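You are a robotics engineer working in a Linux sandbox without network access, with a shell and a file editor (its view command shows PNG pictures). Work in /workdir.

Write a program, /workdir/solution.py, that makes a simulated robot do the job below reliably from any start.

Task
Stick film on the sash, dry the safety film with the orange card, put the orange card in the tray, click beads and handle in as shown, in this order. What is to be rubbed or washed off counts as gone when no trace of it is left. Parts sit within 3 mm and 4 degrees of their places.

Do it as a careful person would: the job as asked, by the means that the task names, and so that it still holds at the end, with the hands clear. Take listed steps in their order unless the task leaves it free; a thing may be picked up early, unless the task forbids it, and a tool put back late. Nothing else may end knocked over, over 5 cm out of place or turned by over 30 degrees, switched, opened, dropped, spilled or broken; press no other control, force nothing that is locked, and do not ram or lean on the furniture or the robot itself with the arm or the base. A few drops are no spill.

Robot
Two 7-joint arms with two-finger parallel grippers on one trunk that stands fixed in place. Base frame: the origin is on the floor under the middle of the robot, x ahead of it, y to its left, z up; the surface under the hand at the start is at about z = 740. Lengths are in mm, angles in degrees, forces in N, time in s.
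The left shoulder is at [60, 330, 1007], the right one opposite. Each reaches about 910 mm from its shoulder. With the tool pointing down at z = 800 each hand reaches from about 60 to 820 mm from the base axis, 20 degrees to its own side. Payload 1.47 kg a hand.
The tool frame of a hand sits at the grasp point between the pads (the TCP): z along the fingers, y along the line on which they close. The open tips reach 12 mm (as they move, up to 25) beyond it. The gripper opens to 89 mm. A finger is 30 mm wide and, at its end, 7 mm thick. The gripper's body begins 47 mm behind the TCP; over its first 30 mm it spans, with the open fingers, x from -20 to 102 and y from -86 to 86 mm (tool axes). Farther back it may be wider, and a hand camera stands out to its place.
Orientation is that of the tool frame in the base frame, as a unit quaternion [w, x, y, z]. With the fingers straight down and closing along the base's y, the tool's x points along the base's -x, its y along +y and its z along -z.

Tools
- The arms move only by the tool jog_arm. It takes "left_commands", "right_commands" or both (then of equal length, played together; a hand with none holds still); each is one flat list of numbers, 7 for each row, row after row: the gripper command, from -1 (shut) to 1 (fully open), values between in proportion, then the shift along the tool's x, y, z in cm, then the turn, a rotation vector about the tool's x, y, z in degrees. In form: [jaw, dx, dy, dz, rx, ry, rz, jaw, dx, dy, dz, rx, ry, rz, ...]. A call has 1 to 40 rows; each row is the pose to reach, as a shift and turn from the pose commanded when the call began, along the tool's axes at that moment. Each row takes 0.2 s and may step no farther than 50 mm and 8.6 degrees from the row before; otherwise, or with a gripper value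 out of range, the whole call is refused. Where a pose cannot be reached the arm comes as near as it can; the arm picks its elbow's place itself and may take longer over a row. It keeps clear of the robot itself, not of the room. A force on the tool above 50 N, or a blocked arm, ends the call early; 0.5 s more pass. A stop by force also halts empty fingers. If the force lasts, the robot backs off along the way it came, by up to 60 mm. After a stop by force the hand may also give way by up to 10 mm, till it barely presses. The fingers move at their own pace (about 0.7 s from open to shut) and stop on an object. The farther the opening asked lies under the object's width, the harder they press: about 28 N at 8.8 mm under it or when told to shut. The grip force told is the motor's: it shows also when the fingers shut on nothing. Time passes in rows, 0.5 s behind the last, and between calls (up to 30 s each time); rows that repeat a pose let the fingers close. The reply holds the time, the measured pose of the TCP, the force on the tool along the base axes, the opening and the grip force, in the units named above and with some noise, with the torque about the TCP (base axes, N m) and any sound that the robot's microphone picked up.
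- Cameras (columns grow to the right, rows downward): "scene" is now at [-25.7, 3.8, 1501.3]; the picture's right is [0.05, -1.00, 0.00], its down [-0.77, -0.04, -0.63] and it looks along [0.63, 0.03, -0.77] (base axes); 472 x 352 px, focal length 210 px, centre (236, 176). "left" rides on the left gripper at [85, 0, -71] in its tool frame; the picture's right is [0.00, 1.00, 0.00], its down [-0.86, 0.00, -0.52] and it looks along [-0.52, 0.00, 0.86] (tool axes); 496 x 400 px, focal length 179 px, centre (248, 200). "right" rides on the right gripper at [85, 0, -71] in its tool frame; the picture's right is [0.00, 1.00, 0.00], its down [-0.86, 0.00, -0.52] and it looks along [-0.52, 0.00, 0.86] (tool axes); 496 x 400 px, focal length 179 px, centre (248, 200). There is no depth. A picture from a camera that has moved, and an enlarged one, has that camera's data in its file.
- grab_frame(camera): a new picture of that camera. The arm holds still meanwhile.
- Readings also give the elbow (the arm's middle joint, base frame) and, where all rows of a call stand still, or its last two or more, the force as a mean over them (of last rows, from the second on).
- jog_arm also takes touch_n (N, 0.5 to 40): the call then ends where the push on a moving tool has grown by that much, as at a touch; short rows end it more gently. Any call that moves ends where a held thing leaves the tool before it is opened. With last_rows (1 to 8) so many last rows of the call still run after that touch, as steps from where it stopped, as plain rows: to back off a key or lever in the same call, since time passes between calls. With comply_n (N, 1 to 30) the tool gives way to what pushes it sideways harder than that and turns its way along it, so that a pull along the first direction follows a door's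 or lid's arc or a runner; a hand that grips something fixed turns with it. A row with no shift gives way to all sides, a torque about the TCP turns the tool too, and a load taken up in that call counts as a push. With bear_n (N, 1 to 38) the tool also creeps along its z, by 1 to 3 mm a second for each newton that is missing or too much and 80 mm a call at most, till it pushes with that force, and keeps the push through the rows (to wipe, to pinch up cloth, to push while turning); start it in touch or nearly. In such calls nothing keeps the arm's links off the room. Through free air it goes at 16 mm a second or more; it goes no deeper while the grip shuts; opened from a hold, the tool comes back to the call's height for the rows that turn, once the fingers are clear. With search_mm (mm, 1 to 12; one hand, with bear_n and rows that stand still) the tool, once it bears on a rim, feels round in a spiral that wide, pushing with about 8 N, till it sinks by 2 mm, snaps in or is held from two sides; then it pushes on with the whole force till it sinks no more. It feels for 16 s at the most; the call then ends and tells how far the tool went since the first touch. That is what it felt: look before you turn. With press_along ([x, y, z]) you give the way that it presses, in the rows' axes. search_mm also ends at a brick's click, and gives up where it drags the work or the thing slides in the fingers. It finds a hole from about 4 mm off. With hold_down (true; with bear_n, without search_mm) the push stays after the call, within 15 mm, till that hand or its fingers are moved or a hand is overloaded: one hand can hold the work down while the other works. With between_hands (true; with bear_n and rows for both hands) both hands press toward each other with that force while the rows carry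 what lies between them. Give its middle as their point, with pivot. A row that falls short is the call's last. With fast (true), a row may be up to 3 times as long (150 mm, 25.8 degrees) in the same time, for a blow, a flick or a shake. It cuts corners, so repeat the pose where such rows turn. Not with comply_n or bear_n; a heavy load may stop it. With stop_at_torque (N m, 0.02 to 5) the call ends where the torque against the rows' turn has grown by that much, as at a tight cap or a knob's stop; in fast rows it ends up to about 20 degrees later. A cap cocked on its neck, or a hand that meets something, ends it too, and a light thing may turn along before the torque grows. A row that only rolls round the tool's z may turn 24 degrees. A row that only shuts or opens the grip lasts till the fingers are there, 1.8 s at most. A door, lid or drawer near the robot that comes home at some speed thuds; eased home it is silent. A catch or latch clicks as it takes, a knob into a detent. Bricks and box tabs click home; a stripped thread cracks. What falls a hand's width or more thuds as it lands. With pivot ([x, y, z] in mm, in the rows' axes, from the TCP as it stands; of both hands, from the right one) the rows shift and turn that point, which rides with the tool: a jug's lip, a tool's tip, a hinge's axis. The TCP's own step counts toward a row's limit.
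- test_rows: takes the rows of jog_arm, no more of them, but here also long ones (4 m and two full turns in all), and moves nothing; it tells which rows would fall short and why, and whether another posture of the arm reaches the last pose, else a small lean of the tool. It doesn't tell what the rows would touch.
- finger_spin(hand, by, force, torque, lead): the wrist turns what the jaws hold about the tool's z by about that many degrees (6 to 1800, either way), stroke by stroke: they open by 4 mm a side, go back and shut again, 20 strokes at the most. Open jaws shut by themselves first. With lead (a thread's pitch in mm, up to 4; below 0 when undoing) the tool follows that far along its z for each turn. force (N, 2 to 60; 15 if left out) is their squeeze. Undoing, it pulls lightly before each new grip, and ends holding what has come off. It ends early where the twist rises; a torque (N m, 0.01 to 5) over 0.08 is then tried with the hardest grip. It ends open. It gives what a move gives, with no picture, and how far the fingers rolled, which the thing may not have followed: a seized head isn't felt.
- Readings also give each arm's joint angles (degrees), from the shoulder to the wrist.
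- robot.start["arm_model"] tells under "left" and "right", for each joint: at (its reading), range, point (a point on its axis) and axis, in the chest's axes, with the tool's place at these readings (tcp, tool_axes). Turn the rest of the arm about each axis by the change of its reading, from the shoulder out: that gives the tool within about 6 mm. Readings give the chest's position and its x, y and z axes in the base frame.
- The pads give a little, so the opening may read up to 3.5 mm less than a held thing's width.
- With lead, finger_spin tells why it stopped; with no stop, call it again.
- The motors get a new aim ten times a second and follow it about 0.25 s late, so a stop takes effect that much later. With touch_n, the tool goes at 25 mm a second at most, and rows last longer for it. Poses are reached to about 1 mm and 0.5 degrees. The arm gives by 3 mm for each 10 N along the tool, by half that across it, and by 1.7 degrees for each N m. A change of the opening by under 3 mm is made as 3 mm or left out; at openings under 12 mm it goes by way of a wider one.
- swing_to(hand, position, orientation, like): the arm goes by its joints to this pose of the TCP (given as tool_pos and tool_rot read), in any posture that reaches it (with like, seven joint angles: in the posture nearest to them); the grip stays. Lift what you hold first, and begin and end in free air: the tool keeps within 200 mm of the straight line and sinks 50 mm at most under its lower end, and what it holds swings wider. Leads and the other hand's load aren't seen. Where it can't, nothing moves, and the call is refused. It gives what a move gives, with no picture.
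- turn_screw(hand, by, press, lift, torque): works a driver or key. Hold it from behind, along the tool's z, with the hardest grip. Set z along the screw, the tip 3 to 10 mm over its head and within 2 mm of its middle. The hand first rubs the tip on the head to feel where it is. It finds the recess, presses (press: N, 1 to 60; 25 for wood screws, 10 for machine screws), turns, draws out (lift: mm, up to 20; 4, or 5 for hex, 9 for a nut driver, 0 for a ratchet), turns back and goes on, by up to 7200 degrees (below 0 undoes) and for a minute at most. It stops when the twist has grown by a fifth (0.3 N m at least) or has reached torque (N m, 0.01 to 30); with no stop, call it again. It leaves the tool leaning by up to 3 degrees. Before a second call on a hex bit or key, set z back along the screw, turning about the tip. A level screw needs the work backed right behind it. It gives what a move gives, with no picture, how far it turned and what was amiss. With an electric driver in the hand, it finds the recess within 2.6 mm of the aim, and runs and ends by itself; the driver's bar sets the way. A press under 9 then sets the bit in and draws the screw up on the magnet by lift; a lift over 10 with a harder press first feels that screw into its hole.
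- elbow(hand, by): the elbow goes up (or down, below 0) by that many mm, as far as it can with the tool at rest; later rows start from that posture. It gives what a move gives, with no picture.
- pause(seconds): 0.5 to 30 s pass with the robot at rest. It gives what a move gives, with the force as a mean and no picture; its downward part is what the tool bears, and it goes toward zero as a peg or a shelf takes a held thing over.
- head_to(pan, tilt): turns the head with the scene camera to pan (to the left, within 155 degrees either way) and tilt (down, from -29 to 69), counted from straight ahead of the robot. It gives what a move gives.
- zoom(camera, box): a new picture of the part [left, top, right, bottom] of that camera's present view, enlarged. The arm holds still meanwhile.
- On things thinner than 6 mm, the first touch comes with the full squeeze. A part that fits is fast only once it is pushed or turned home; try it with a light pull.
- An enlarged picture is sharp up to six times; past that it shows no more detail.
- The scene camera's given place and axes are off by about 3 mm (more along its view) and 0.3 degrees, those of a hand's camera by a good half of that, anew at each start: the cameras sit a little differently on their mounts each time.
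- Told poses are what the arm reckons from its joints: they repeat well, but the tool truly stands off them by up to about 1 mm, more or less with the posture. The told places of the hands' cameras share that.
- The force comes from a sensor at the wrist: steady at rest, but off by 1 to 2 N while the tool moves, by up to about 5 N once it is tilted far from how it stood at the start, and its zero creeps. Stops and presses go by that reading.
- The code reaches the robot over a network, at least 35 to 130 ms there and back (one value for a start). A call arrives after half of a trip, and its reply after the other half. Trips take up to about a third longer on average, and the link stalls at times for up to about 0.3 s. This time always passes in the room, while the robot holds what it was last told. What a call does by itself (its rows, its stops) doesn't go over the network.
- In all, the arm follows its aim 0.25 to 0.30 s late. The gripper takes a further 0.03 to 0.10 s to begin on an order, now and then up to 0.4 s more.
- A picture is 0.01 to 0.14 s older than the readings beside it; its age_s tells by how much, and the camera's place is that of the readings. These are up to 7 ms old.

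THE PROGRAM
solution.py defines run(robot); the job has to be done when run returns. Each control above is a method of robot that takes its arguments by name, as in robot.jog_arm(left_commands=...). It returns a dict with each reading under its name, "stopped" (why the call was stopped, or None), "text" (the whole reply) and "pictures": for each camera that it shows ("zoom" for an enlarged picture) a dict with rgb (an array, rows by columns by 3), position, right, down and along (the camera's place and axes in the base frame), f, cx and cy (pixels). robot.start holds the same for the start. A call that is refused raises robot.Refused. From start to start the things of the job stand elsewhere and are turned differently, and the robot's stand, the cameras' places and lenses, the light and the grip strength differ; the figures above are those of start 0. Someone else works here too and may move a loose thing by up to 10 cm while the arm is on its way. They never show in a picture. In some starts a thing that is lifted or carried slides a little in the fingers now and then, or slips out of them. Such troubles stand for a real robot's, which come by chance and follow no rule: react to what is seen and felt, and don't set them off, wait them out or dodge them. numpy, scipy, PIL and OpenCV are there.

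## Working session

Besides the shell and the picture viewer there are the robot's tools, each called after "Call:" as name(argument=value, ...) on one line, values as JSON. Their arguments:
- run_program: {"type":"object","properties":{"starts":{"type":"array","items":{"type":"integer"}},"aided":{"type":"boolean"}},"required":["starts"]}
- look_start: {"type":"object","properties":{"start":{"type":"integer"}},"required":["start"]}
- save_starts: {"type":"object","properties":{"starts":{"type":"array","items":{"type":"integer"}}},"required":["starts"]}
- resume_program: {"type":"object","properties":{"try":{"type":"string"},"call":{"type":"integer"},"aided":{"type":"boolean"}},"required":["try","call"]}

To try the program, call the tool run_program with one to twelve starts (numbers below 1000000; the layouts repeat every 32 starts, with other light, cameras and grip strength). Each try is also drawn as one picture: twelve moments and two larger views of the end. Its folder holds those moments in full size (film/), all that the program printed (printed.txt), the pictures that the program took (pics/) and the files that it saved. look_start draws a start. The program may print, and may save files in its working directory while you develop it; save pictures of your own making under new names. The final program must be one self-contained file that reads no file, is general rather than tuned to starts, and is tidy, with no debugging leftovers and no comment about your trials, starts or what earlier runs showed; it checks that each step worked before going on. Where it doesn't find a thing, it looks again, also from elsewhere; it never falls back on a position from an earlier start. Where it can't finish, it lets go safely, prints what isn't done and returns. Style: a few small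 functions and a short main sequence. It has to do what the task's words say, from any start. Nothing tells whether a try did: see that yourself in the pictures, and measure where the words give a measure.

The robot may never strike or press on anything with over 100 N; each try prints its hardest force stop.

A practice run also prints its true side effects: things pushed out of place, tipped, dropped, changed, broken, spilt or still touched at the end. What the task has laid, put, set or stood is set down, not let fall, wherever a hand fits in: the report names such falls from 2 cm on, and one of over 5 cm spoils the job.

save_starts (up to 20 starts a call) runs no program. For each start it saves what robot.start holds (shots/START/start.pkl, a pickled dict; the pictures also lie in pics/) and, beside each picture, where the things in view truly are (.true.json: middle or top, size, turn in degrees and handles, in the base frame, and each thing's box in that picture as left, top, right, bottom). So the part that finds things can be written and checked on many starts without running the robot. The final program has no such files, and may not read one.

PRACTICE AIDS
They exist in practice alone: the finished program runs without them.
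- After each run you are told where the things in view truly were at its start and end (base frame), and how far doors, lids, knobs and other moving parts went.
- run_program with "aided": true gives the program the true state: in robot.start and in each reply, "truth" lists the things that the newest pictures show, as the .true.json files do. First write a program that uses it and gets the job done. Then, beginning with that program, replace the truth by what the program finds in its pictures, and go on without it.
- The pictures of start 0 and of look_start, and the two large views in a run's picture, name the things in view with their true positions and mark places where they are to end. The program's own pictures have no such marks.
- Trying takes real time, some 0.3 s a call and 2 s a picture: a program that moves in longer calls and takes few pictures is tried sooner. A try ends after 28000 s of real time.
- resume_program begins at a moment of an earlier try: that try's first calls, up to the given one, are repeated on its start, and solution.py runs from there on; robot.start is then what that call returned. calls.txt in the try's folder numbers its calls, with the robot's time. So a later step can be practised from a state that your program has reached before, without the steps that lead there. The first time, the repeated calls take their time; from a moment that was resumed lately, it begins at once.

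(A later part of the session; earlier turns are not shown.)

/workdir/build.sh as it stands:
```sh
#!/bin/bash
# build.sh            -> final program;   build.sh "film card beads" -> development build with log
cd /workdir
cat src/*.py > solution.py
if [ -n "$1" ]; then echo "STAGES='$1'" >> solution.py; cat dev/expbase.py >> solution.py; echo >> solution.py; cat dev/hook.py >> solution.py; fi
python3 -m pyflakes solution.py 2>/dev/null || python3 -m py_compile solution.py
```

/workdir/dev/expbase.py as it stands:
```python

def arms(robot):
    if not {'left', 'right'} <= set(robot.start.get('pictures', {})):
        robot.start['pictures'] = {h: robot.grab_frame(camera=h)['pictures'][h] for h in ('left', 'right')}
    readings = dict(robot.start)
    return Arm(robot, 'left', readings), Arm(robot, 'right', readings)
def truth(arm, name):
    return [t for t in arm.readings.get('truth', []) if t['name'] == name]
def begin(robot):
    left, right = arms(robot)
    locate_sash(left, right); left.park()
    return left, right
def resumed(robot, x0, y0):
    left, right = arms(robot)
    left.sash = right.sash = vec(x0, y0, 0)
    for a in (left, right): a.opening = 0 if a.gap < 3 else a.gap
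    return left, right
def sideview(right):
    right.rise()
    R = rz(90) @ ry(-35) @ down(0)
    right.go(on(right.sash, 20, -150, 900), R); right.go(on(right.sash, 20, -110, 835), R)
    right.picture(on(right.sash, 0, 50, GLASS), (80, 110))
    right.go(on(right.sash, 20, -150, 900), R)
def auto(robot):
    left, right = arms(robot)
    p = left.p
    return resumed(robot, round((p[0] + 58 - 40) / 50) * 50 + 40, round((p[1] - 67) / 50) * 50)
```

View /workdir/tmp/m.png

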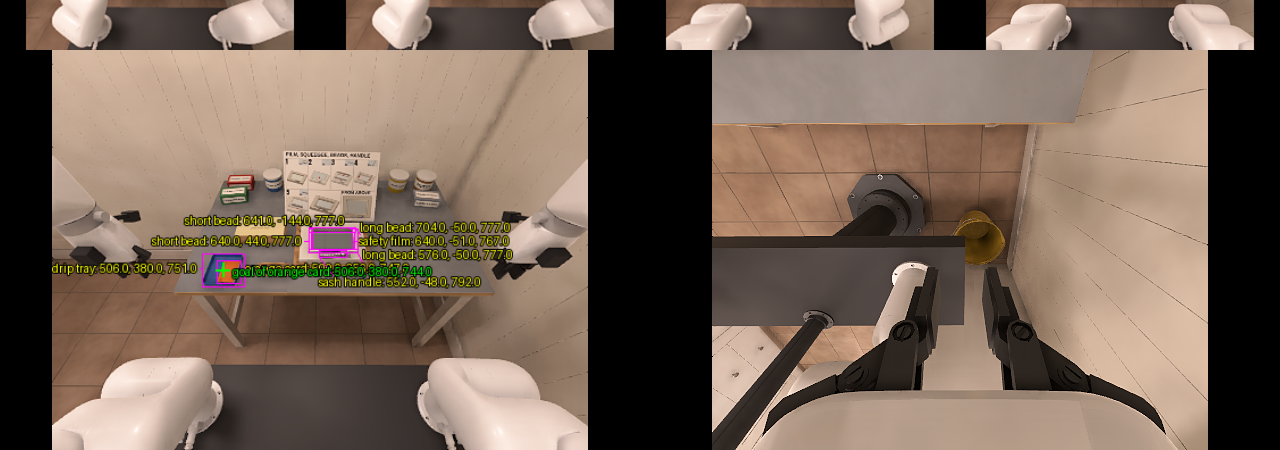

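```bash
cd /workdir && ./build.sh && wc solution.py && awk 'length>120' solution.py | head; python3 -m pyflakes solution.py; cat solution.py | head -420
```

```text
 1015  6171 45507 solution.py
"""Glaze a small sash: stick the film on, dry it with the card, put the card in the tray,
then click in the four beads and the handle.

Lengths are in mm, angles in degrees. A pose on the bench is (x, y, yaw) in the base frame.
"""
import cv2
import numpy as np
from scipy.ndimage import gaussian_filter1d
from scipy.spatial.transform import Rotation

TABLE, GLASS, RIM, LINER_TOP, CARD_TOP, SPINDLE_TOP = 740, 766.5, 778.3, 790.3, 821, 795    # heights
LONG, SHORT, BEAD_WIDTH, BEAD_HEIGHT, HUB, CARD_WIDTH = 199, 116, 11, 20, 21, 7.5           # sizes of the parts
SPINDLE = (-88, -40)        # on the sash
FILM_VIEW = (10, -88)       # on the sash
DEEP = 14                   # how far the fingers reach down a bead while they carry it
TIP = 24                    # from the TCP to the shut fingertips
CARD_EDGE = 69              # from the TCP to the wiping edge of the held card
WRIST = 247                 # from the TCP back to the wrist
REACH = 700                 # from shoulder to wrist, with some bend left in the elbow


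class Failed(Exception):
    """A step did not work out."""


def check(condition, trouble):
    if not condition:
        raise Failed(trouble)


# ---------------------------------------------------------------- geometry

def vec(*values):
    return np.array(values, float)


def turn(axis, angle):
    return cv2.Rodrigues(np.radians(angle) * np.asarray(axis, float))[0]


def rx(angle):
    return turn((1, 0, 0), angle)


def ry(angle):
    return turn((0, 1, 0), angle)


def rz(angle):
    return turn((0, 0, 1), angle)


UP = vec(0, 0, 1)
CAMERA, CAMERA_AXES = vec(85, 0, -71), ry(-31) @ rz(90)


def down(yaw):
    """Tool pointing straight down, with its camera on the side that yaw points to."""
    return rz(yaw) @ rx(180)


def on(pose, x, y, z):
    """Base-frame point at (x, y) of a thing's own frame and at height z."""
    return vec(*pose[:2], 0) + rz(pose[2]) @ vec(x, y, z)


def project(camera, points):
    ray = np.asarray(points) - camera['position']
    scale = camera['f'] / (ray @ camera['along'])
    return np.stack([camera['cx'] + scale * (ray @ camera['right']),
                     camera['cy'] + scale * (ray @ camera['down'])], -1)


# ---------------------------------------------------------------- arms

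class Chain:
    """Kinematics of one arm, used to choose postures away from the joint limits."""

    def __init__(self, start, hand):
        model = start['arm_model'][hand]
        self.at, self.limits = np.array(model['at']), np.array(model['range'])
        self.points = np.array(model['point']) + start['chest position']
        self.axes = np.array(model['axis']) / np.linalg.norm(model['axis'], axis=1)[:, None]
        self.tcp = np.array(model['tcp']) + start['chest position']
        self.tool = Rotation.from_matrix(np.transpose(model['tool_axes'])).as_matrix()

    def forward(self, q):
        R, shift, points, axes = np.eye(3), np.zeros(3), [], []
        for point, axis, angle in zip(self.points, self.axes, q - self.at):
            points.append(R @ point + shift)
            axes.append(R @ axis)
            R = R @ turn(axis, angle)
            shift = points[-1] - R @ point
        return R @ self.tcp + shift, R @ self.tool, np.array(points), np.array(axes)

    def solve(self, p, R, q):
        rest = q * [1, 1, 1, 1, 0, 1, 0]
        for k in range(60):
            p_now, R_now, points, axes = self.forward(q)
            miss = np.r_[(p - p_now) / 300, cv2.Rodrigues(R @ R_now.T)[0].ravel()]
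            J = np.vstack([np.cross(axes, p_now - points).T / 300, axes.T])
            inverse = J.T @ np.linalg.inv(J @ J.T + 1e-3 * np.eye(6))
            step = np.degrees(inverse @ miss) + (k < 40) * .3 * (np.eye(7) - inverse @ J) @ (rest - q)
            q = np.clip(q + step / max(1, np.abs(step).max() / 23), self.limits[:, 0] + 3, self.limits[:, 1] - 3)
        return q, 300 * np.linalg.norm(miss)

    def posture(self, p, R, near):
        """Cost and joint angles of the most comfortable posture for a tool pose."""
        options = []
        for seed in [vec(20, 0, 0, 105, q5, 75, q7) for q5 in (0, 80, -80) for q7 in (-120, 0, 120)]:
            q, miss = self.solve(p, R, seed)
            margin = np.abs(q[:, None] - self.limits).min()
            options.append((100 * miss + .3 * np.abs(q[[1, 2, 4]]).sum() + 5 * max(0, 30 - margin)
                            + .1 * np.abs(q - near).sum(), q))
        return min(options, key=lambda option: option[0])


class Arm:
    """One arm, moved in base-frame poses. Both arms share `readings`, the newest reply."""

    def __init__(self, robot, hand, readings):
        self.robot, self.hand, self.readings = robot, hand, readings
        self.chain = Chain(robot.start, hand)
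        self.shoulder, self.side = self.chain.points[0], 1 if hand == 'left' else -1
        self.opening, self.clicked, self.picked_at = 89, False, None
        self.sash, self.bare_sash, self.camera_shift = None, None, np.zeros(3)

    def reading(self, name):
        return np.array(self.readings[f'{self.hand}_{name}'], float)

    p = property(lambda self: self.reading('tool_pos'))
    R = property(lambda self: Rotation.from_quat(np.roll(self.reading('tool_rot'), -1)).as_matrix())
    gap = property(lambda self: float(self.reading('finger_gap')))
    loaded = property(lambda self: self.opening == 0 and self.gap > 2)

    def call(self, tool, **arguments):
        try:
            reply = getattr(self.robot, tool)(**arguments)
        except self.robot.Refused as refusal:
            raise Failed(f'{tool} was refused: {refusal}') from None
        self.readings.update(reply)
        self.clicked |= any(sound in str(reply.get('heard')) for sound in ('snap', 'click'))
        return reply

    def jog(self, p, R, rows, opening=None, **options):
        shift = self.R.T @ (p - self.p) / 10
        spin = Rotation.from_matrix(self.R.T @ R).as_rotvec(degrees=True)
        rows = min(40, int(max(rows, np.linalg.norm(spin) // 7.5 + 1)))
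        before, self.opening = self.opening, self.opening if opening is None else min(opening, 89)
        commands = [[2 * (before + (self.opening - before) * t) / 89 - 1, *shift * t, *spin * t]
                    for t in np.arange(1, rows + 1) / rows]
        return self.call('jog_arm', **{f'{self.hand}_commands': np.ravel(commands).tolist()}, **options)

    def go(self, p, R=None, step=35):
        """Move in a straight line through free air."""
        R, empty = self.R if R is None else R, self.gap < .15
        for _ in range(3):
            stopped = self.jog(p, R, np.linalg.norm(p - self.p) // step + 1)['stopped']
            check(not stopped or (empty and 'left the tool' in stopped), stopped)
            if np.linalg.norm(p - self.p) < 3:
                return
        check(np.linalg.norm(p - self.p) < 15, f'the {self.hand} arm falls short')

    def feel(self, p, R=None, force=3):
        """Move slowly toward p. Tells whether something was touched on the way."""
        rows = np.linalg.norm(p - self.p) // 4 + 1
        return bool(self.jog(p, self.R if R is None else R, rows, touch_n=force)['stopped'])

    def press(self, force, slide=(0, 0, 0), rows=8, **options):
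        """Bear straight down, sliding if asked."""
        self.jog(self.p + slide, self.R, rows, bear_n=force, press_along=(self.R.T @ -UP).tolist(), **options)

    def touch(self, spot, R):
        """Come down on a spot with the shut fingertips. Gives the TCP's height that is due there."""
        p = spot + (15 * abs(R[2, 0]) + 7 * abs(R[2, 1])) * UP - TIP * R[:, 2]
        self.go(self.p + max(10, p[2] + 35 - self.p[2]) * UP)
        self.grip(0)
        self.go(p + 35 * UP, R)
        check(self.feel(p - 12 * UP, R), 'the fingers met nothing')
        return p[2]

    def grip(self, opening):
        self.jog(self.p, self.R, 1, opening)

    def holds(self, width, tolerance=2.5):
        return self.opening == 0 and abs(self.gap - width) < tolerance

    def take(self, name, width):
        """Shut the fingers on a thing, and open them again if what they meet is not that wide."""
        opening = self.opening
        self.grip(0)
        if not self.holds(width):
            self.grip(opening)
            raise Failed(f'the {name} is not between the fingers')

    def is_fast(self):
        """Try the held thing with a light pull."""
        self.jog(self.p + 6 * UP, self.R, 6)
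        return self.reading('contact_force')[2] < -5

    def posture(self, p, R):
        return self.chain.posture(p, R, self.reading('joint angles'))

    def swing(self, p, R):
        """Go by the joints to a pose high above the bench."""
        self.rise()
        stopped = self.call('swing_to', hand=self.hand, position=p.tolist(), like=self.posture(p, R)[1].tolist(),
                            orientation=np.roll(Rotation.from_matrix(R).as_quat(), 1).tolist())['stopped']
        check(not stopped, stopped)

    def inward(self, p):
        """Level direction and distance from p to the shoulder."""
        way = (self.shoulder - p) * (1, 1, 0)
        return way / np.linalg.norm(way), np.linalg.norm(way)

    def lean(self, tip, R):
        """R, leaned toward the shoulder as far as it takes to reach a point with the fingertips."""
        way, distance = self.inward(tip)
        angle = np.degrees(np.arcsin(np.clip((distance - REACH + 5) / (WRIST + TIP), 0, .7)))
        return turn(np.cross(UP, way), angle) @ R

    def rise(self, height=910):
        """Draw the hand up out of the work, and a little toward the shoulder if it is far out."""
        if self.p[2] < height - 5:
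            self.go(self.p + 30 * UP)
            way, distance = self.inward(self.p)
            self.go(self.p + max(0, height - self.p[2]) * UP + np.clip(distance - 640, 0, 80) * way)

    def park(self):
        self.swing(vec(300, self.side * 450, 1050), down(0))

    def picture(self, point, half):
        """Enlarged hand-camera picture of the level rectangle with the given half sides round a point."""
        right, below, along = (self.R @ CAMERA_AXES).T
        camera = dict(self.robot.start['pictures'][self.hand], position=self.p + self.R @ CAMERA,
                      right=right, down=below, along=along)
        corners = project(camera, [point + vec(a * half[0], b * half[1], 0) for a in (-1, 1) for b in (-1, 1)])
        size = camera['rgb'].shape[1::-1]
        box = np.r_[np.clip(corners.min(0), 0, np.subtract(size, 80)), np.clip(corners.max(0), 80, size)]
        picture = self.call('zoom', camera=self.hand, box=box.astype(int).tolist())['pictures']['zoom']
        return dict(picture, position=picture['position'] + self.R @ self.camera_shift)

    def look_from(self, point, height, yaw=0):
        """Bring the hand camera straight above a point, or as near to that as the arm reaches."""
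        R = rz(yaw) @ ry(-12) @ down(0)
        p = point + height * UP - R @ CAMERA
        stretch = p - WRIST * R[:, 2] - self.shoulder
        p = p - stretch * max(0, 1 - REACH / np.linalg.norm(stretch))
        self.swing(p, R)
        self.go(p, R)

    def look_down(self, point, height, half, yaw=0):
        self.look_from(point, height, yaw)
        return self.picture(point, half)


# ---------------------------------------------------------------- finding things by their outlines

WHITE, DARK, GREY = (0, .3, .7), (0, -.3, -.7), (-1, 0, 1.6)
BLUE, ORANGE, YELLOW, WOOD = (-1, 0, 1), (3, -2, 0), (0, 1.5, -1), (1, 0, -1)


class Shape:
    """An outline at height z: sides of (x, y, outward normal) samples. In `colour`, a mix of the
    log colour channels, it is brighter inside than outside, or a bright line if `line` is set."""

    def __init__(self, sides, z, colour=WHITE, line=False, usual=True):
        self.sides, self.z, self.colour, self.line, self.usual = sides, z, colour, line, usual


class Lie(Shape):
    """A way in which a part lies: its outline and height, its width between the fingers, the rolls
    about its length of which one brings its underside down, and the hand's yaws that may grip it."""

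    def __init__(self, sides, height, width, rolls, flips=(0, 180), **options):
        super().__init__(sides, TABLE + height, **options)
        self.width, self.rolls, self.flips = width, rolls, flips
        self.level = TABLE + max(2, height - 12)


def edge(a, b):
    a, b = vec(*a), vec(*b)
    length = np.linalg.norm(b - a)
    t = np.linspace(.12, .88, max(4, int(length / 4)))[:, None]
    return np.c_[a + t * (b - a), np.tile(vec(b[1] - a[1], a[0] - b[0]) / length, (len(t), 1))]


def arc(radius, first, last):
    t = np.radians(np.linspace(first, last, 8))
    return np.c_[radius * np.cos(t), radius * np.sin(t), np.cos(t), np.sin(t)]


def rectangle(dx, dy):
    corners = vec((1, -1), (1, 1), (-1, 1), (-1, -1)) * (dx / 2, dy / 2)
    return [edge(corners[k - 1], corners[k]) for k in range(4)]


FRAME = Shape(rectangle(210, 270), RIM)
LINER = Shape(rectangle(116, 208), LINER_TOP, YELLOW)
FILM = Shape(rectangle(136, 196.5), LINER_TOP, line=True)
FRAME_CORNER = Shape([edge((-45, -135), (105, -135)), edge((105, -135), (105, 100))], RIM)
LAID_FILM = Shape([edge((-30, -98.3), (68, -98.3)), edge((68.2, -110), (68.2, 110))], GLASS + .5, GREY)
HOLDER = Shape(rectangle(59, 135), TABLE + 9, WOOD)
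CARD = Shape(rectangle(9, 100), CARD_TOP - 2, ORANGE)
LAID_CARD = Shape(rectangle(100, 72), TABLE + 8, ORANGE)
TRAY = Shape(rectangle(140, 124), TABLE + 21, BLUE)
BEADS = {length: [Lie(rectangle(length, 17.5), 10, BEAD_HEIGHT, (90, -90)),
                  Lie(rectangle(length, BEAD_WIDTH), 19, BEAD_WIDTH, (0,)),
                  Lie(rectangle(length, BEAD_WIDTH), 19, BEAD_WIDTH, (180,), colour=DARK, usual=False)]
         for length in (LONG, SHORT)}
HANDLE_TOP = [arc(10.5, -140, -20), arc(10.5, 20, 140), edge((-12, 4.4), (-80, 6.9)), edge((-80, -6.9), (-12, -4.4))]
HANDLE_SIDE = [edge((-10, -8.5), (10, -8.5)), edge((10, -8.5), (10, 8.5)), edge((10, 8.3), (-90, 8)),
               edge((-90, -3.7), (-12, -3.7))]
SOCKET = [side * (1, 1, -1, -1) for side in rectangle(7, 7)]
HANDLE = [Lie(HANDLE_TOP, 14.4, HUB, (0,)),
          Lie(HANDLE_TOP + SOCKET, 15, HUB - 1.5, (180,), (0,), usual=False),
          Lie(HANDLE_SIDE, 14, 17, (-90,), (0,), usual=False),
          Lie([side * (1, -1, 1, -1) for side in HANDLE_SIDE], 14, 17, (90,), (0,), usual=False)]


def sample(picture, colour, points):
    """Log brightness in a colour at base-frame points; NaN where they are out of the picture."""
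    image = np.log(picture['rgb'].astype(np.float32) + 12) @ np.float32(colour)
    pixels = (project(picture, points) - .5).astype(np.float32)
    return cv2.remap(image, pixels[..., 0], pixels[..., 1], cv2.INTER_LINEAR, borderValue=np.nan)


def grid(centre, half, z, step):
    x, y = np.meshgrid(*[np.arange(c - h, c + h, step) for c, h in zip(centre, half)], indexing='ij')
    return np.stack([x, y, np.full(x.shape, z)], -1)


def sash_grid(sash, half, z, step):
    return on(sash, 0, 0, 0) + grid((0, 0), half, z, step) @ rz(sash[2]).T


def match(picture, shape, centre, half, yaws, step, allowed):
    """Best score (0 to 1) and pose of one shape in an area. Every side has to show for a high score."""
    pad = int(max(np.hypot(*side[:, :2].T).max() for side in shape.sides) / step) + 2
    points = grid(centre, np.add(half, pad * step), shape.z, step / 2)
    smooth = cv2.GaussianBlur(sample(picture, shape.colour, points), (7, 7), 1.5)
    slope = np.nan_to_num(np.gradient(smooth[::2, ::2], step))
    gx, gy = slope / (np.hypot(*slope) + .015)
    points = points[::2, ::2][pad:-pad, pad:-pad]
    (n, m), mask, best = points.shape[:2], allowed(points), (-1, None)
    for yaw in yaws:
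        R, sides = rz(yaw)[:2, :2].T, []
        for side in shape.sides:
            side = side[::len(side) // 9 + 1]
            places = zip(np.rint(side[:, :2] @ R / step).astype(int) + pad, np.float32(side[:, 2:] @ R))
            sides.append(-sum(a * gx[i:i + n, j:j + m] + b * gy[i:i + n, j:j + m]
                              for (i, j), (a, b) in places) / len(side))
        score = (np.mean(sides, 0) + np.min(sides, 0)) / 2 * mask
        peak = np.unravel_index(np.argmax(score), score.shape)
        if score[peak] > best[0]:
            best = score[peak], vec(*points[peak][:2], yaw)
    return best


def search(picture, shapes, centre, half, yaws, step=2, least=.62, allowed=lambda points: 1):
    """Pose and shape of the best match in an area, or (None, None) if nothing there fits.
    Of two shapes that fit alike, the one with more sides wins."""
    (score, pose), shape = max(((match(picture, shape, centre, half, yaws, step, allowed), shape) for shape in shapes),
                               key=lambda found: found[0][0] + .03 * len(found[1].sides))
    return (pose, shape) if score > least else (None, None)


def refine(picture, shape, pose, reaches=(3, 1.5), scaled=False):
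    """Pull an outline onto the nearest edges. Gives its pose, its apparent size (if scaled)
    and the share of it that fits."""
    model, scale = np.vstack(shape.sides), 1
    share = np.concatenate([np.full(len(side), len(side) ** -.25) for side in shape.sides])
    for reach in reaches:
        R = rz(pose[2])[:, :2].T
        spokes, normals = scale * model[:, :2] @ R, model[:, 2:] @ R
        t = np.arange(-reach - 2, reach + 2.05, .1)
        outline = on(pose, 0, 0, shape.z) + spokes
        profiles = sample(picture, shape.colour, outline[:, None] + normals[:, None] * t[:, None])
        if shape.line:
            smooth = gaussian_filter1d(profiles, 3)
            edges = np.nan_to_num(smooth - np.maximum(np.roll(smooth, 12, 1), np.roll(smooth, -12, 1)))[:, 20:-20]
        else:
            edges = -np.nan_to_num(gaussian_filter1d(profiles, 6, order=1))[:, 20:-20]
        offsets, clear = t[20:-20][edges.argmax(1)], edges.max(1) > (.03 if shape.line else .003)
        A = np.c_[normals[:, :2], np.radians(np.cross(spokes, normals)[:, 2]), scaled * (spokes * normals).sum(1)]
        misses = np.zeros(len(A))
        for _ in range(6):
            weights = share * clear / np.hypot(1, 4 * misses / reach)
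            change = np.linalg.lstsq(A * weights[:, None], offsets * weights, rcond=1e-6)[0]
            misses = offsets - A @ change
        pose, scale = pose + change[:3], scale * (1 + change[3])
    return pose, scale, np.mean(clear & (np.abs(misses) < 1))


def find_sash(arm):
    """Rough pose of the sash, from the head camera."""
    for pan, tilt in ((0, 50), (-20, 45), (20, 55)):
        arm.call('head_to', pan=pan, tilt=tilt)
        picture = arm.call('grab_frame', camera='scene')['pictures']['scene']
        pose, _ = search(picture, [FRAME], (600, -50), (200, 300), range(-21, 22, 3), step=3)
        if pose is not None:
            return pose
    raise Failed('the sash is not to be seen')


def measure_sash(arm, rough):
    """Look at the sash from two sides. That gives its pose and how the camera sits off its mount."""
    equations, values, yaws = [], [], []
    for yaw, height in ((0, 240), (-90 * arm.side, 290)):
        picture = arm.look_down(on(rough, 0, 0, RIM), height, (135, 165), yaw)
        pose, _ = search(picture, [FRAME], rough, (30, 30), rough[2] + np.arange(-4, 5), step=3)
        check(pose is not None, 'the sash is not where it was seen')
        pose, scale, _ = refine(picture, FRAME, pose, (6, 3, 1.5), scaled=True)
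        equations.append(np.c_[np.eye(3, 2), -arm.R])
        values += [*pose[:2], height * (1 - 1 / scale)]
        yaws.append(pose[2])
        rough = pose
    solution = np.linalg.lstsq(np.vstack(equations), values, rcond=None)[0]
    arm.sash, arm.camera_shift = vec(*solution[:2], np.mean(yaws)), arm.camera_shift + solution[2:]
python3.13: No module named pyflakes
```

```bash
cd /workdir && sed -n 420,720p solution.py
```

```text
def survey(arm, name, shapes, yaws, ignore=()):
    """Rough pose of a thing on this arm's side of the sash, looked for from one place after another.
    Faint matches and unusual shapes count only in a second round."""
    def allowed(points):
        x, y, _ = np.moveaxis((points - on(arm.sash, 0, 0, 0)) @ rz(arm.sash[2]), -1, 0)
        sash = (np.abs(x) < 125) & (np.abs(y) < 155)
        leaflet, stores = (x > 290) & (np.abs(y) < 240), (x > 240) & (np.abs(y) > 420)
        free = ~(sash | leaflet | stores) & (x > -240) & (np.abs(arm.side * y - 225) < 375)
        for pose in ignore:
            free &= np.linalg.norm(points[..., :2] - pose[:2], axis=-1) > 25
        return free

    for wanted, least in (([shape for shape in shapes if shape.usual], .7), (shapes, .62)):
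        for x, y in ((-40, 300), (110, 270), (-130, 130), (-100, 440), (100, 440), (100, 80), (200, 330)):
            spot = on(arm.sash, x, y * arm.side, TABLE + 10)
            picture = arm.look_down(spot, 410, (230, 280))
            pose, shape = search(picture, wanted, spot, (230, 280), yaws, least=least, allowed=allowed)
            if pose is not None:
                return pose, shape
    raise Failed(f'the {name} is not to be seen')


def sash_view(arm):
    """Log brightness of the sash from above, on a millimetre grid in its own frame."""
    picture = arm.look_down(on(arm.sash, 0, 0, RIM), 380, (140, 170))
    points = sash_grid(arm.sash, (118, 148), RIM + 8, 1)
    return cv2.GaussianBlur(np.nan_to_num(sample(picture, WHITE, points)), (7, 7), 1.2)


def fallen_part(arm):
    """Pose of a long thing on the sash that was not there before, or None."""
    view, near = sash_view(arm), np.ones((5, 5))
    view -= np.median(view - arm.bare_sash)
    change = np.maximum(view - cv2.dilate(arm.bare_sash, near), cv2.erode(arm.bare_sash, near) - view) > .22
    labels = change * cv2.connectedComponents(cv2.dilate(np.uint8(change), np.ones((25, 25))))[1]
    counts = np.bincount(labels.ravel(), change.ravel())
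    if counts.max() < 150:
        return None
    dx, dy, x, y = cv2.fitLine(np.float32(np.argwhere(labels == counts.argmax())), cv2.DIST_L2, 0, .01, .01).ravel()
    return vec(*on(arm.sash, x - 118, y - 148, 0)[:2], arm.sash[2] + np.degrees(np.arctan2(dy, dx)))


def inspect(arm, name, shape, rough, half):
    """Exact pose of a thing, from close above its rough pose."""
    picture = arm.look_down(on(rough, 0, 0, shape.z), 230, half)
    pose, _ = search(picture, [shape], rough, (30, 30), rough[2] + np.arange(-6, 7))
    check(pose is not None, f'the {name} is no longer where it was seen')
    return refine(picture, shape, pose)[0], picture


# ---------------------------------------------------------------- film

def film_grip(pose, z, pitch=40, offset=(0, 0, 0)):
    """Tool pose that holds the turned-up near left corner of a film lying at a pose and height."""
    tip = on(pose, -39.6, 69, z + 14.1) + rz(pose[2]) @ offset
    R = rz(pose[2]) @ ry(pitch - 90) @ down(90)
    return tip - TIP * R[:, 2], R


def find_film(arm):
    rough, _ = survey(arm, 'film', [LINER], range(-30, 31, 2))
    liner, picture = inspect(arm, 'film', LINER, rough, (105, 130))
    return refine(picture, FILM, vec(*on(liner, -16, 0, 0)[:2], liner[2]), (1.5, 1))[0]


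def peel_film(arm):
    """Pinch the overhanging corner of the film and ease it off its liner."""
    film = find_film(arm)
    p, R = film_grip(film, LINER_TOP, offset=(-2, 0, -20))
    arm.grip(36)
    arm.swing(p - 50 * R[:, 2] + 80 * UP, R)
    arm.go(p - 35 * R[:, 2], R)
    arm.go(p, R, step=10)
    arm.go(*film_grip(film, LINER_TOP), step=5)
    arm.go(*film_grip(film, LINER_TOP))
    arm.grip(0)
    check(arm.holds(1, .85), 'the film is not between the fingers')
    check(not arm.jog(arm.p + 30 * UP, arm.R, 40, comply_n=1.5)['stopped'], 'the film does not come off its liner')
    arm.go(*film_grip(film, LINER_TOP, offset=(0, -50, 110)), step=6)
    arm.go(*film_grip(film, LINER_TOP, 15, (5, -82, 186)), step=15)
    check(arm.holds(1, .85), 'the film slipped out of the fingers')


def unroll_film(arm, place):
    """Roll the hanging film out on the glass from right to left."""
    arm.go(*film_grip(place, GLASS, 15, (10, -110, 200)), step=15)
    for angle, pitch in ((65, 15), (50, 15), (35, 20), (20, 28), (8, 36)):
        sin, cos = np.sin(np.radians(angle)), np.cos(np.radians(angle))
        arm.go(*film_grip(place, GLASS, pitch, (10 * sin, -170 * (1 - cos) - 12 * sin, 170 * sin)), step=8)
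    arm.go(*film_grip(place, GLASS + 16), step=8)
    arm.feel(*film_grip(place, GLASS + 7), force=2)


def film_covers_pane(picture, sash):
    """Tell whether no edge of the film lies across the far rim, and none of the dark pane is bare
    outside the corner that the left hand holds."""
    rim = cv2.blur(sample(picture, WHITE, sash_grid(sash, (86, 92), RIM, .5))[-23:], (25, 1))
    streaks = np.ptp(rim, axis=0)
    pane = cv2.blur(sample(picture, WHITE, sash_grid(sash, (55, 85), GLASS, 1)), (9, 9))
    pane[:38, 115:] = np.nan
    return streaks.max() - np.median(streaks) < .03 and np.nanmin(pane) > np.median(rim) - .95


def film_offset(arm):
    """Pose of the laid film from its place on the sash, by its far and right edges; NaN if it lies badly.
    The camera has to be above FILM_VIEW, where a wave does not seem to shift the right edge."""
    picture = arm.picture(on(arm.sash, 15, -10, GLASS), (95, 130))
    sash = refine(picture, FRAME_CORNER, arm.sash, (5, 3, 1.5))[0]
    film, _, fit = refine(picture, LAID_FILM, sash + (-2, 2, 0), (8, 3, 1.5))
    return film - sash if fit > .6 and film_covers_pane(picture, sash) else np.full(3, np.nan)


def align_film(left, right, offset):
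    """Slide the wet film about by its corner until all of it will fall inside the recess, and tell whether
    it will. The film clings and then slips, so a move that it has not followed is not asked for twice."""
    lag = np.zeros(3)
    for limit in np.linspace(.8, 1.5, 7):
        x, y, yaw = offset
        if np.isnan(x):
            break
        if max(1.7 * yaw - x, y + 1.2 * abs(yaw)) < limit and max(abs(x - .15) + 1.7 * abs(yaw), -y) < 2.3:
            return True
        p = left.p - (x - 1.5 * yaw - .4, y + .8, 0) - lag / 2
        left.jog(p, left.R, 2)
        lag += (p - left.p) * (1, 1, 0)
        offset = film_offset(right)
    return False


def press_film(arm, x, y):
    """Press a spot of the film onto the glass, and leave the fingertips on it. Tells whether it lies flat there."""
    spot = on(arm.sash, x, y, GLASS)
    level = arm.touch(spot, arm.lean(spot, down(arm.sash[2])))
    arm.press(7, rows=6)
    return arm.p[2] < level + 4


def lay_film(left, right):
    """Lay the film in the recess and press its middle down. If it cannot be brought square and flat,
    peel it back steeply, so that the sash stays down, and lay it again with a better aim."""
    place = vec(*on(left.sash, -.2, -1.9, 0)[:2], left.sash[2] - .4)
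    for tries_left in reversed(range(12)):
        unroll_film(left, place)
        right.look_from(on(right.sash, *FILM_VIEW, GLASS), 250)
        offset = film_offset(right)
        if align_film(left, right, offset) and press_film(right, 47, 12):
            return
        check(tries_left, 'the film will not lie square in the recess')
        right.park()
        left.go(*film_grip(place, GLASS + 7, 20, (8, -112, 112)), step=4)
        check(left.holds(1, .85), 'the film slipped out of the fingers')
        place -= np.clip(np.nan_to_num(offset + (0, 1, 0)), -2, 2) * (.5, .8, 0)


def stick_film(left, right):
    """The right hand sticks the right half of the film down, from the middle outward so that no wave is shut in,
    and holds it hard, with a slight pull, so that it cannot turn while the left hand lets go. Only then
    does the left half lie flat, and can be stuck too."""
    if left.opening == 0:
        for y in (-30, -73):
            press_film(right, 47, y)
        right.press(20, (-3.5, -3, 0), hold_down=True)
        left.grip(12)
        left.go(left.p - 50 * left.R[:, 2], step=5)
        left.rise(940)
        left.go(left.p + (0, max(0, right.sash[1] + 250 - left.p[1]), 0))
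        left.park()
    for x, y in ((47, 35), (47, 73), (-45, 73), (-45, -73)):
        check(press_film(right, x, y), 'the film does not lie flat')
    right.look_from(on(right.sash, *FILM_VIEW, GLASS), 250)
    check(np.hypot(*film_offset(right)[:2]) < 3, 'the film is not in its place')
    right.park()


# ---------------------------------------------------------------- card

def take_card(arm):
    if arm.holds(CARD_WIDTH):
        return
    rough, _ = survey(arm, 'card holder', [HOLDER], range(-30, 31, 2))
    card, _ = inspect(arm, 'card', CARD, rough, (50, 85))
    p, R = on(card, 0, 0, CARD_TOP - 3), rz(card[2]) @ ry(5) @ down(90)
    arm.grip(30)
    arm.swing(p - 110 * R[:, 2], R)
    arm.go(p - 35 * R[:, 2], R)
    check(not arm.feel(p, R), 'the fingers met something on their way to the card')
    arm.take('card', CARD_WIDTH)
    arm.picked_at = p, R
    arm.go(p - 110 * R[:, 2], R, step=15)


def wipe(arm, force):
    """Draw the card's edge over the whole film in overlapping strokes."""
    start = on(arm.sash, 15, -90, GLASS)
    lean = next((angle for angle in range(25, 45) if arm.inward(
        start + (WRIST + CARD_EDGE) * rx(-angle) @ UP)[1] < REACH), 45)
    R = rz(arm.sash[2]) @ rx(-lean) @ down(0)
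    arm.swing(start + 100 * UP - CARD_EDGE * R[:, 2] + (0, 60, 0), R)
    for x in (15, -15):
        p = on(arm.sash, x, -90, GLASS) - CARD_EDGE * R[:, 2]
        arm.go(p + 25 * UP, R)
        check(arm.feel(p - 15 * UP, R) and arm.holds(CARD_WIDTH), 'the card did not meet the film')
        arm.press(force, rz(arm.sash[2]) @ vec(0, 170, 0), rows=22)
        arm.go(arm.p + 30 * UP)
    arm.rise(960)


def wet_area(arm):
    """Area of the pale patches of water on the film, leaving out the glare of the lamp."""
    picture = arm.look_down(on(arm.sash, 0, 0, GLASS), 260, (85, 115))
    blue = sample(picture, (0, 0, 1), sash_grid(arm.sash, (54, 82), GLASS, .5))
    glare = cv2.dilate(np.uint8(blue > np.log(200)), np.ones((11, 11)))
    return cv2.erode(np.uint8(blue > np.nanmedian(blue) + .12) & ~glare, np.ones((3, 3))).sum() / 4


def dry_film(arm):
    take_card(arm)
    for force in (6, 10, 14):
        wipe(arm, force)
        if wet_area(arm) < 5:
            return
    raise Failed('the film is still wet')


def stow_card(arm):
    """Stand the card's edge in the tray and let its top down on the lower finger."""
    def slanted(pitch):
        return rz(tray[2]) @ rx(pitch - 90) @ down(0)

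    take_card(arm)
    tray, _ = survey(arm, 'tray', [TRAY], range(-90, 90, 3))
    tray, _ = inspect(arm, 'tray', TRAY, tray, (110, 110))
    R = slanted(42)
    p = on(tray, 0, -45, TABLE + 4) - CARD_EDGE * R[:, 2]
    arm.swing(p + 120 * UP, R)
    arm.go(p + 45 * UP, R)
    seen, _ = search(arm.picture(on(tray, 0, 0, TRAY.z), (90, 90)), [TRAY], tray, (20, 20), tray[2] + np.arange(-8, 9))
    check(seen is not None and np.abs(seen - tray).max() < 7.5, 'the tray is no longer where it was seen')
    check(arm.feel(p - 12 * UP, R, force=2), 'the card did not meet the tray')
    arm.grip(26)
    for pitch, y, height in ((50, 5, 17), (60, 18, 10), (65, 28, 7), (65, 36, 7)):
        R = slanted(pitch)
        arm.go(on(tray, 0, y, TABLE + 4 + height) + R @ vec(0, 13, -22), R, step=4)
    picture = arm.look_down(on(tray, 0, 0, TRAY.z), 230, (110, 110))
    card, _ = search(picture, [LAID_CARD], tray, (35, 35), range(0, 180, 3))
    check(card is not None, 'the card does not lie in the tray')
    arm.park()


# ---------------------------------------------------------------- picking parts off the table

def grasp_pose(arm, part, level, flip):
    """Tool pose that grips a part at its origin, with the fingertips down to a level."""
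    R = arm.lean(on(part, 0, 0, level), down(part[2] + flip))
    raised = 15 * abs(R[2, 0]) + 17 * abs(R[2, 1])
    return on(part, 0, 0, level + raised) + R[:, 2] * (raised - 4) / R[2, 2] * (1, 1, 0) - TIP * R[:, 2], R


def easiest_grasp(arm, part, level, flips=(0, 180)):
    return min((grasp_pose(arm, part, level, flip) for flip in flips), key=lambda pose: awkwardness(arm, *pose))


def flip_of(part, R):
    """Yaw of a hand that is lined up with a part, counted from the part: 0 or 180."""
    return 180 * (rz(part[2])[:, 0] @ R[:, 0] < 0)


def awkwardness(arm, p, R):
    """Cost of a tool pose: the arm's posture, and whether the camera comes near the leaflet or the wall."""
    x, y, _ = (p + R @ CAMERA - on(arm.sash, 0, 0, 0)) @ rz(arm.sash[2])
    return arm.posture(p, R)[0] + 300 * ((x > 190 and y > -320) or y < -600)


def hover(arm, lies, part, lie):
    """Bring the open hand over a part, looking again until the part is seen right below it.
    Gives its pose, its lie and the tool pose that grips it, or None if it is not there."""
    arm.grip(60)
    for _ in range(4):
        p, R = easiest_grasp(arm, part, lie.level, lie.flips)
        arm.swing(p - 130 * R[:, 2], R)
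        arm.go(p - 65 * R[:, 2], R)
        half = np.abs(np.vstack(lie.sides)[:, :2] @ rz(part[2])[:2, :2].T).max(0) + 25
        picture = arm.picture(on(part, 0, 0, lie.z), half)
        seen, lie = search(picture, lies, part, (20, 20), part[2] + np.arange(-8, 9), step=1)
        if seen is None:
            break
        before, part = part, refine(picture, lie, seen)[0]
        if np.abs(part - before).max() < 6 and flip_of(part, R) in lie.flips:
            return part, lie, *grasp_pose(arm, part, lie.level, flip_of(part, R))
    return None


def drag(arm, part, lie, R, shift, room=False):
    """Slide a part over the table under the shut fingertips. If there is room behind the part
    and it is to go crosswise, hook the fingertips behind it instead."""
    spot, across = on(part, np.vstack(lie.sides)[:, 0].mean(), 0, lie.z), rz(part[2])[:, 1]
    if room and abs(shift @ across) > .7 * np.linalg.norm(shift):
        back = -26 * np.sign(shift @ across) * across
        spot, shift = vec(*(spot + back)[:2], TABLE), shift - back / 2
```

```bash
cd /workdir && sed -n 720,1020p solution.py
```

```text
        spot, shift = vec(*(spot + back)[:2], TABLE), shift - back / 2
        R = arm.lean(spot, down(part[2] + flip_of(part, R)))
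    else:
        spot += np.clip(50 * R[2, 1], -5, 5) * R[:, 1]
    arm.touch(spot, R)
    arm.press(3, shift, rows=8 + np.linalg.norm(shift) // 10)


def nearer(arm, part):
    """Shift that brings a far part toward the shoulder, round the corner of the jig."""
    x, y, _ = (on(part, 0, 0, 0) - on(arm.sash, 0, 0, 0)) @ rz(arm.sash[2])
    if x > 130 and y > -260:
        return rz(arm.sash[2]) @ vec(0, -280 - y, 0)
    way, distance = arm.inward(on(part, 0, 0, 0))
    return (distance - REACH + 10) * way


def descend(arm, p, R):
    """Lower the open fingers to a pose. If one of them lands on something before that, stop just
    above it and give the level direction away from that finger; else give a zero vector."""
    unloaded = arm.reading('torque')
    if not arm.feel(p, R) or arm.p[2] < p[2] + 2.5:
        return np.zeros(3)
    arm.press(10, rows=4)
    force, torque = arm.reading('contact_force'), 1000 * (arm.reading('torque') - unloaded)
    arm.press(1, rows=4)
    arm.go(arm.p + 3 * UP)
    across = R[:, 1] * (1, 1, 0)
    return -np.sign((torque - np.cross(TIP * R[:, 2], force)) @ np.cross(across, UP)) * across


def pick(arm, name, lies, yaws):
    """Find a part, drag it clear if need be, and lift it. Gives the pose and the way it lay in."""
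    empty = []
    for _ in range(6):
        part, lie = survey(arm, name, lies, yaws, empty)
        found = hover(arm, lies, part, lie)
        if found is None:
            empty.append(part)
            continue
        part, lie, p, R = found
        if abs(R[2, 1]) > .12:
            drag(arm, part, lie, R, nearer(arm, part), room=True)
            continue
        arm.grip(lie.width + 9)
        arm.go(p - 45 * R[:, 2], R)
        away = descend(arm, p, R)
        if away.any():
            drag(arm, part, lie, R, 22 * away)
            continue
        arm.take(name, lie.width)
        arm.picked_at = arm.p, arm.R
        arm.rise()
        return part, lie
    raise Failed(f'there is no way to grip the {name}')


def set_down(arm, p, R):
    """Lower what the hand holds toward a tool pose until it rests level there, and let go."""
    arm.swing(p - (p[2] - 920) / R[2, 2] * R[:, 2], R)
    arm.feel(p + 10 * R[:, 2], R)
    arm.press(14, rows=16)
    arm.grip(arm.gap + 12)
    arm.rise()


def clear_sash(arm):
    """Note how the sash looks before a part is fetched. At a later try, take what has fallen on it
    since back to the table, going by feel as its height is not known."""
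    if arm.bare_sash is None or arm.picked_at is None:
        arm.bare_sash = sash_view(arm)
        return
    for along, opening in ((0, 32), (0, 24), (25, 32), (-25, 24), (0, 32)):
        part = fallen_part(arm)
        if part is None:
            return
        spot = on(part, along, 0, GLASS + 1)
        p, R = easiest_grasp(arm, vec(*spot[:2], part[2]), spot[2])
        arm.grip(opening)
        arm.swing(p + 120 * UP, R)
        arm.go(p + 55 * UP, R)
        away = descend(arm, p, R)
        arm.grip(0)
        if arm.holds(16, 8) and not arm.is_fast():
            set_down(arm, *arm.picked_at)
        else:
            arm.grip(32)
            arm.go(p + 55 * UP)
            arm.touch(spot + 8 * UP, R)
            arm.press(3, 20 * away)
    check(fallen_part(arm) is None, 'a part lies loose on the sash')


def brightness(arm, point):
    """Mean log brightness round a point."""
    return np.nanmean(sample(arm.picture(point, (40, 40)), WHITE, grid(point[:2], (13, 13), point[2], 1)))


def turn_upright(left, right, part, lie, reach, hold):
    """The left hand takes the picked part by the end that lies `reach` from its origin and rolls its
    underside down; the right hand takes it back in the tool pose `hold`, given from that origin."""
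    def roll(angle):
        for step in np.linspace(0, angle, abs(angle) // 90 + 1):
            left.go(p, R @ rz(step))

    def withdraw():
        left.grip(44)
        left.go(p - 70 * R[:, 2])
        left.park()

    middle, axes = vec(max(470, right.sash[0] - 120), right.sash[1] - 270, 930), rz(-90)
    spin = axes @ rz(-part[2])
    given = middle + spin @ (right.picked_at[0] - on(part, 0, 0, (TABLE + lie.z + 1) / 2)), spin @ right.picked_at[1]
    right.swing(*given)
    right.go(*given)
    p, R = middle - (reach - 25 + TIP) * axes[:, 0], axes @ ry(90)
    left.grip(50)
    left.swing(p - 90 * R[:, 2] + 30 * UP, R)
    left.go(p - 40 * R[:, 2], R)
    if not left.feel(p, R):
        left.grip(0)
    if not left.loaded:
        withdraw()
        raise Failed('the left hand missed the part')
    left.picked_at = vec(*p[:2], TABLE + 30), axes @ ry(125)
    right.grip(50)
    right.go(right.p + 35 * UP)
    top = middle + axes @ hold[0], axes @ hold[1]
    right.go(top[0] + 35 * UP, top[1])
    tops = []
    for angle in lie.rolls:
        roll(angle)
        tops.append(brightness(right, middle + 9 * UP))
    if tops[0] > tops[-1]:
        roll(lie.rolls[0])
    check(left.loaded, 'the part slipped out of the left hand')
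    right.go(*top, step=15)
    right.go(*top)
    right.grip(0)
    check(right.loaded, 'the right hand missed the part')
    withdraw()


def push_home(arm, **options):
    """Push the held part in. If it clicks or stands a light pull, let go of it and tell so."""
    for force in (26, 34):
        if not arm.clicked:
            arm.press(force, **options)
    if not arm.clicked:
        arm.press(2)
        if not arm.is_fast():
            return False
    arm.grip(arm.gap + 8)
    arm.rise()
    arm.bare_sash = None
    return True


# ---------------------------------------------------------------- beads

def bead_grip(bead, lean, depth):
    """Tool pose that holds a bead standing on the glass, with the fingertips `depth` below its top."""
    R = rz(bead[2]) @ lean
    return on(bead, 0, 0, GLASS + BEAD_HEIGHT - depth + 15 * abs(R[2, 0])) - TIP * R[:, 2], R


def lean_along(arm, slot):
    """The least lean of the hand along a bead that brings its slot within reach."""
    centre, along = on(slot, 0, 0, GLASS), rz(slot[2])[:, 0]
    near = np.sign(arm.inward(centre)[0] @ along)
    angle = next((angle for angle in range(20) if arm.inward(
        centre + near * along * (WRIST + 40) * np.sin(np.radians(angle)))[1] < REACH + 5), 20)
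    return ry(near * angle) @ down(0)


def regrip(arm, p, R):
    """Let the bead stand on the glass by itself, and take it again."""
    arm.grip(BEAD_WIDTH + 4)
    arm.go(p, R)
    arm.take('bead', BEAD_WIDTH)


def seat_bead(arm, slot, inner, lean):
    """Stand the bead slantwise in the recess, where it has room, and turn it so that the walls
    centre it. Take it higher up, to clear the frame, slide it against its side wall and push it home."""
    slantwise = arm.sash + (0, 0, slot[2] - arm.sash[2] + 25)
    p, R = bead_grip(slantwise, lean, DEEP)
    arm.swing(p + 100 * UP, R)
    arm.go(p + 30 * UP, R)
    check(arm.feel(p - 8 * UP, R) and arm.holds(BEAD_WIDTH), 'the bead did not meet the glass')
    regrip(arm, p, R)
    beside = vec(*on(slot, 0, 14 * inner, 0)[:2], slot[2])
    arm.go(*bead_grip(beside, lean, DEEP - 2.5), step=4)
    arm.clicked = False
    for depth, beyond in ((4.5, 2.5), (3, 5)):
        regrip(arm, *bead_grip(beside, lean, depth))
        arm.feel(*bead_grip(vec(*on(slot, 0, -beyond * inner, 0)[:2], slot[2]), lean, depth - 1), force=3 * beyond)
        arm.feel(arm.p - 8 * UP)
        if push_home(arm):
            return
        arm.go(*bead_grip(beside, lean, depth - 1), step=4)
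    regrip(arm, *bead_grip(beside, lean, DEEP))
    raise Failed('the bead did not click in')


def fit_bead(left, right, length, x, y, yaw, inner):
    """Fit a bead at (x, y, yaw) on the sash; `inner` is the side of it that faces the glass."""
    slot = vec(*on(right.sash, x, y, 0)[:2], right.sash[2] + yaw)
    clear_sash(right)
    part, lie = pick(right, 'bead', BEADS[length], range(0, 180, 2))
    part[2] += flip_of(part, right.R)
    lean = lean_along(right, slot)
    hold = bead_grip((0, 0, 0), lean, DEEP)[0] - (GLASS + BEAD_HEIGHT / 2) * UP, lean
    turn_upright(left, right, part, lie, length / 2, hold)
    seat_bead(right, slot, inner, lean)


# ---------------------------------------------------------------- handle

def fit_handle(left, right):
    """Grip the handle by its hub and push it onto the spindle, with the lever to the left."""
    clear_sash(right)
    for _ in range(4):
        handle, lie = pick(right, 'handle', HANDLE, range(0, 360, 4))
        p, R = right.picked_at
        if lie is not HANDLE[0]:
            turn_upright(left, right, handle, lie, 95, ((TIP - 6) * UP, down(0)))
            R = down(-90)
        elif R[2, 2] < -np.cos(np.radians(5)):
            break
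        set_down(right, on(right.sash, -30, -330, p[2]), R)
    spin = rz(right.sash[2] - 90 - handle[2])
    p, R = on(right.sash, *SPINDLE, SPINDLE_TOP) + spin @ (p - on(handle, 0, 0, TABLE)), spin @ R
    right.swing(p + 90 * UP, R)
    right.go(p + 8 * UP, R)
    right.go(p + 8 * UP, R)
    right.clicked = False
    check(right.feel(p - 16 * UP, R) and right.holds(HUB), 'the handle did not meet the spindle')
    check(push_home(right, **({'search_mm': 5} if right.p[2] > p[2] - 4 else {})), 'the handle did not click in')


# ---------------------------------------------------------------- the job

def locate_sash(left, right):
    right.park()
    left.park()
    measure_sash(right, find_sash(right))
    right.park()
    measure_sash(left, right.sash)


def free_hands(arms):
    """Put back what the hands hold, and take them out of the way."""
    for arm in arms:
        try:
            if arm.loaded:
                set_down(arm, *arm.picked_at)
            arm.grip(max(arm.opening, arm.gap + 8))
            arm.park()
        except Failed as trouble:
            print(f'While freeing the {arm.hand} hand: {trouble}.')


def attempt(left, right, tries, step):
    """Try a step until it works, and tell whether it did. Between tries only the card is kept in hand."""
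    for _ in range(tries):
        try:
            step()
            return True
        except Failed as trouble:
            print(f'At {left.readings["time_s"]:.0f} s: {trouble}.')
        free_hands([right] if left.holds(CARD_WIDTH, 1.5) else [right, left])
    free_hands([right, left])
    return False


def run(robot):
    readings = dict(robot.start)
    left, right = Arm(robot, 'left', readings), Arm(robot, 'right', readings)
    steps = [('finding the sash', 3, lambda: locate_sash(left, right)),
             ('peeling the film', 3, lambda: peel_film(left)),
             ('laying the film', 1, lambda: lay_film(left, right)),
             ('sticking the film', 2, lambda: stick_film(left, right)),
             ('drying the film', 4, lambda: dry_film(left)),
             ('putting the card in the tray', 4, lambda: stow_card(left)),
             ('the far long bead', 6, lambda: fit_bead(left, right, LONG, 64.5, 0, -90, -1)),
             ('the near long bead', 6, lambda: fit_bead(left, right, LONG, -64.5, 0, -90, 1)),
             ('the left short bead', 6, lambda: fit_bead(left, right, SHORT, 0, 94.5, 0, -1)),
             ('the right short bead', 6, lambda: fit_bead(left, right, SHORT, 0, -94.5, 0, 1)),
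             ('the handle', 6, lambda: fit_handle(left, right))]
    for k, (_, tries, step) in enumerate(steps):
        if not attempt(left, right, tries, step):
            print('Not done:', ', '.join(name for name, _, _ in steps[k:]))
            return
    right.park()
    print('Done.')
```

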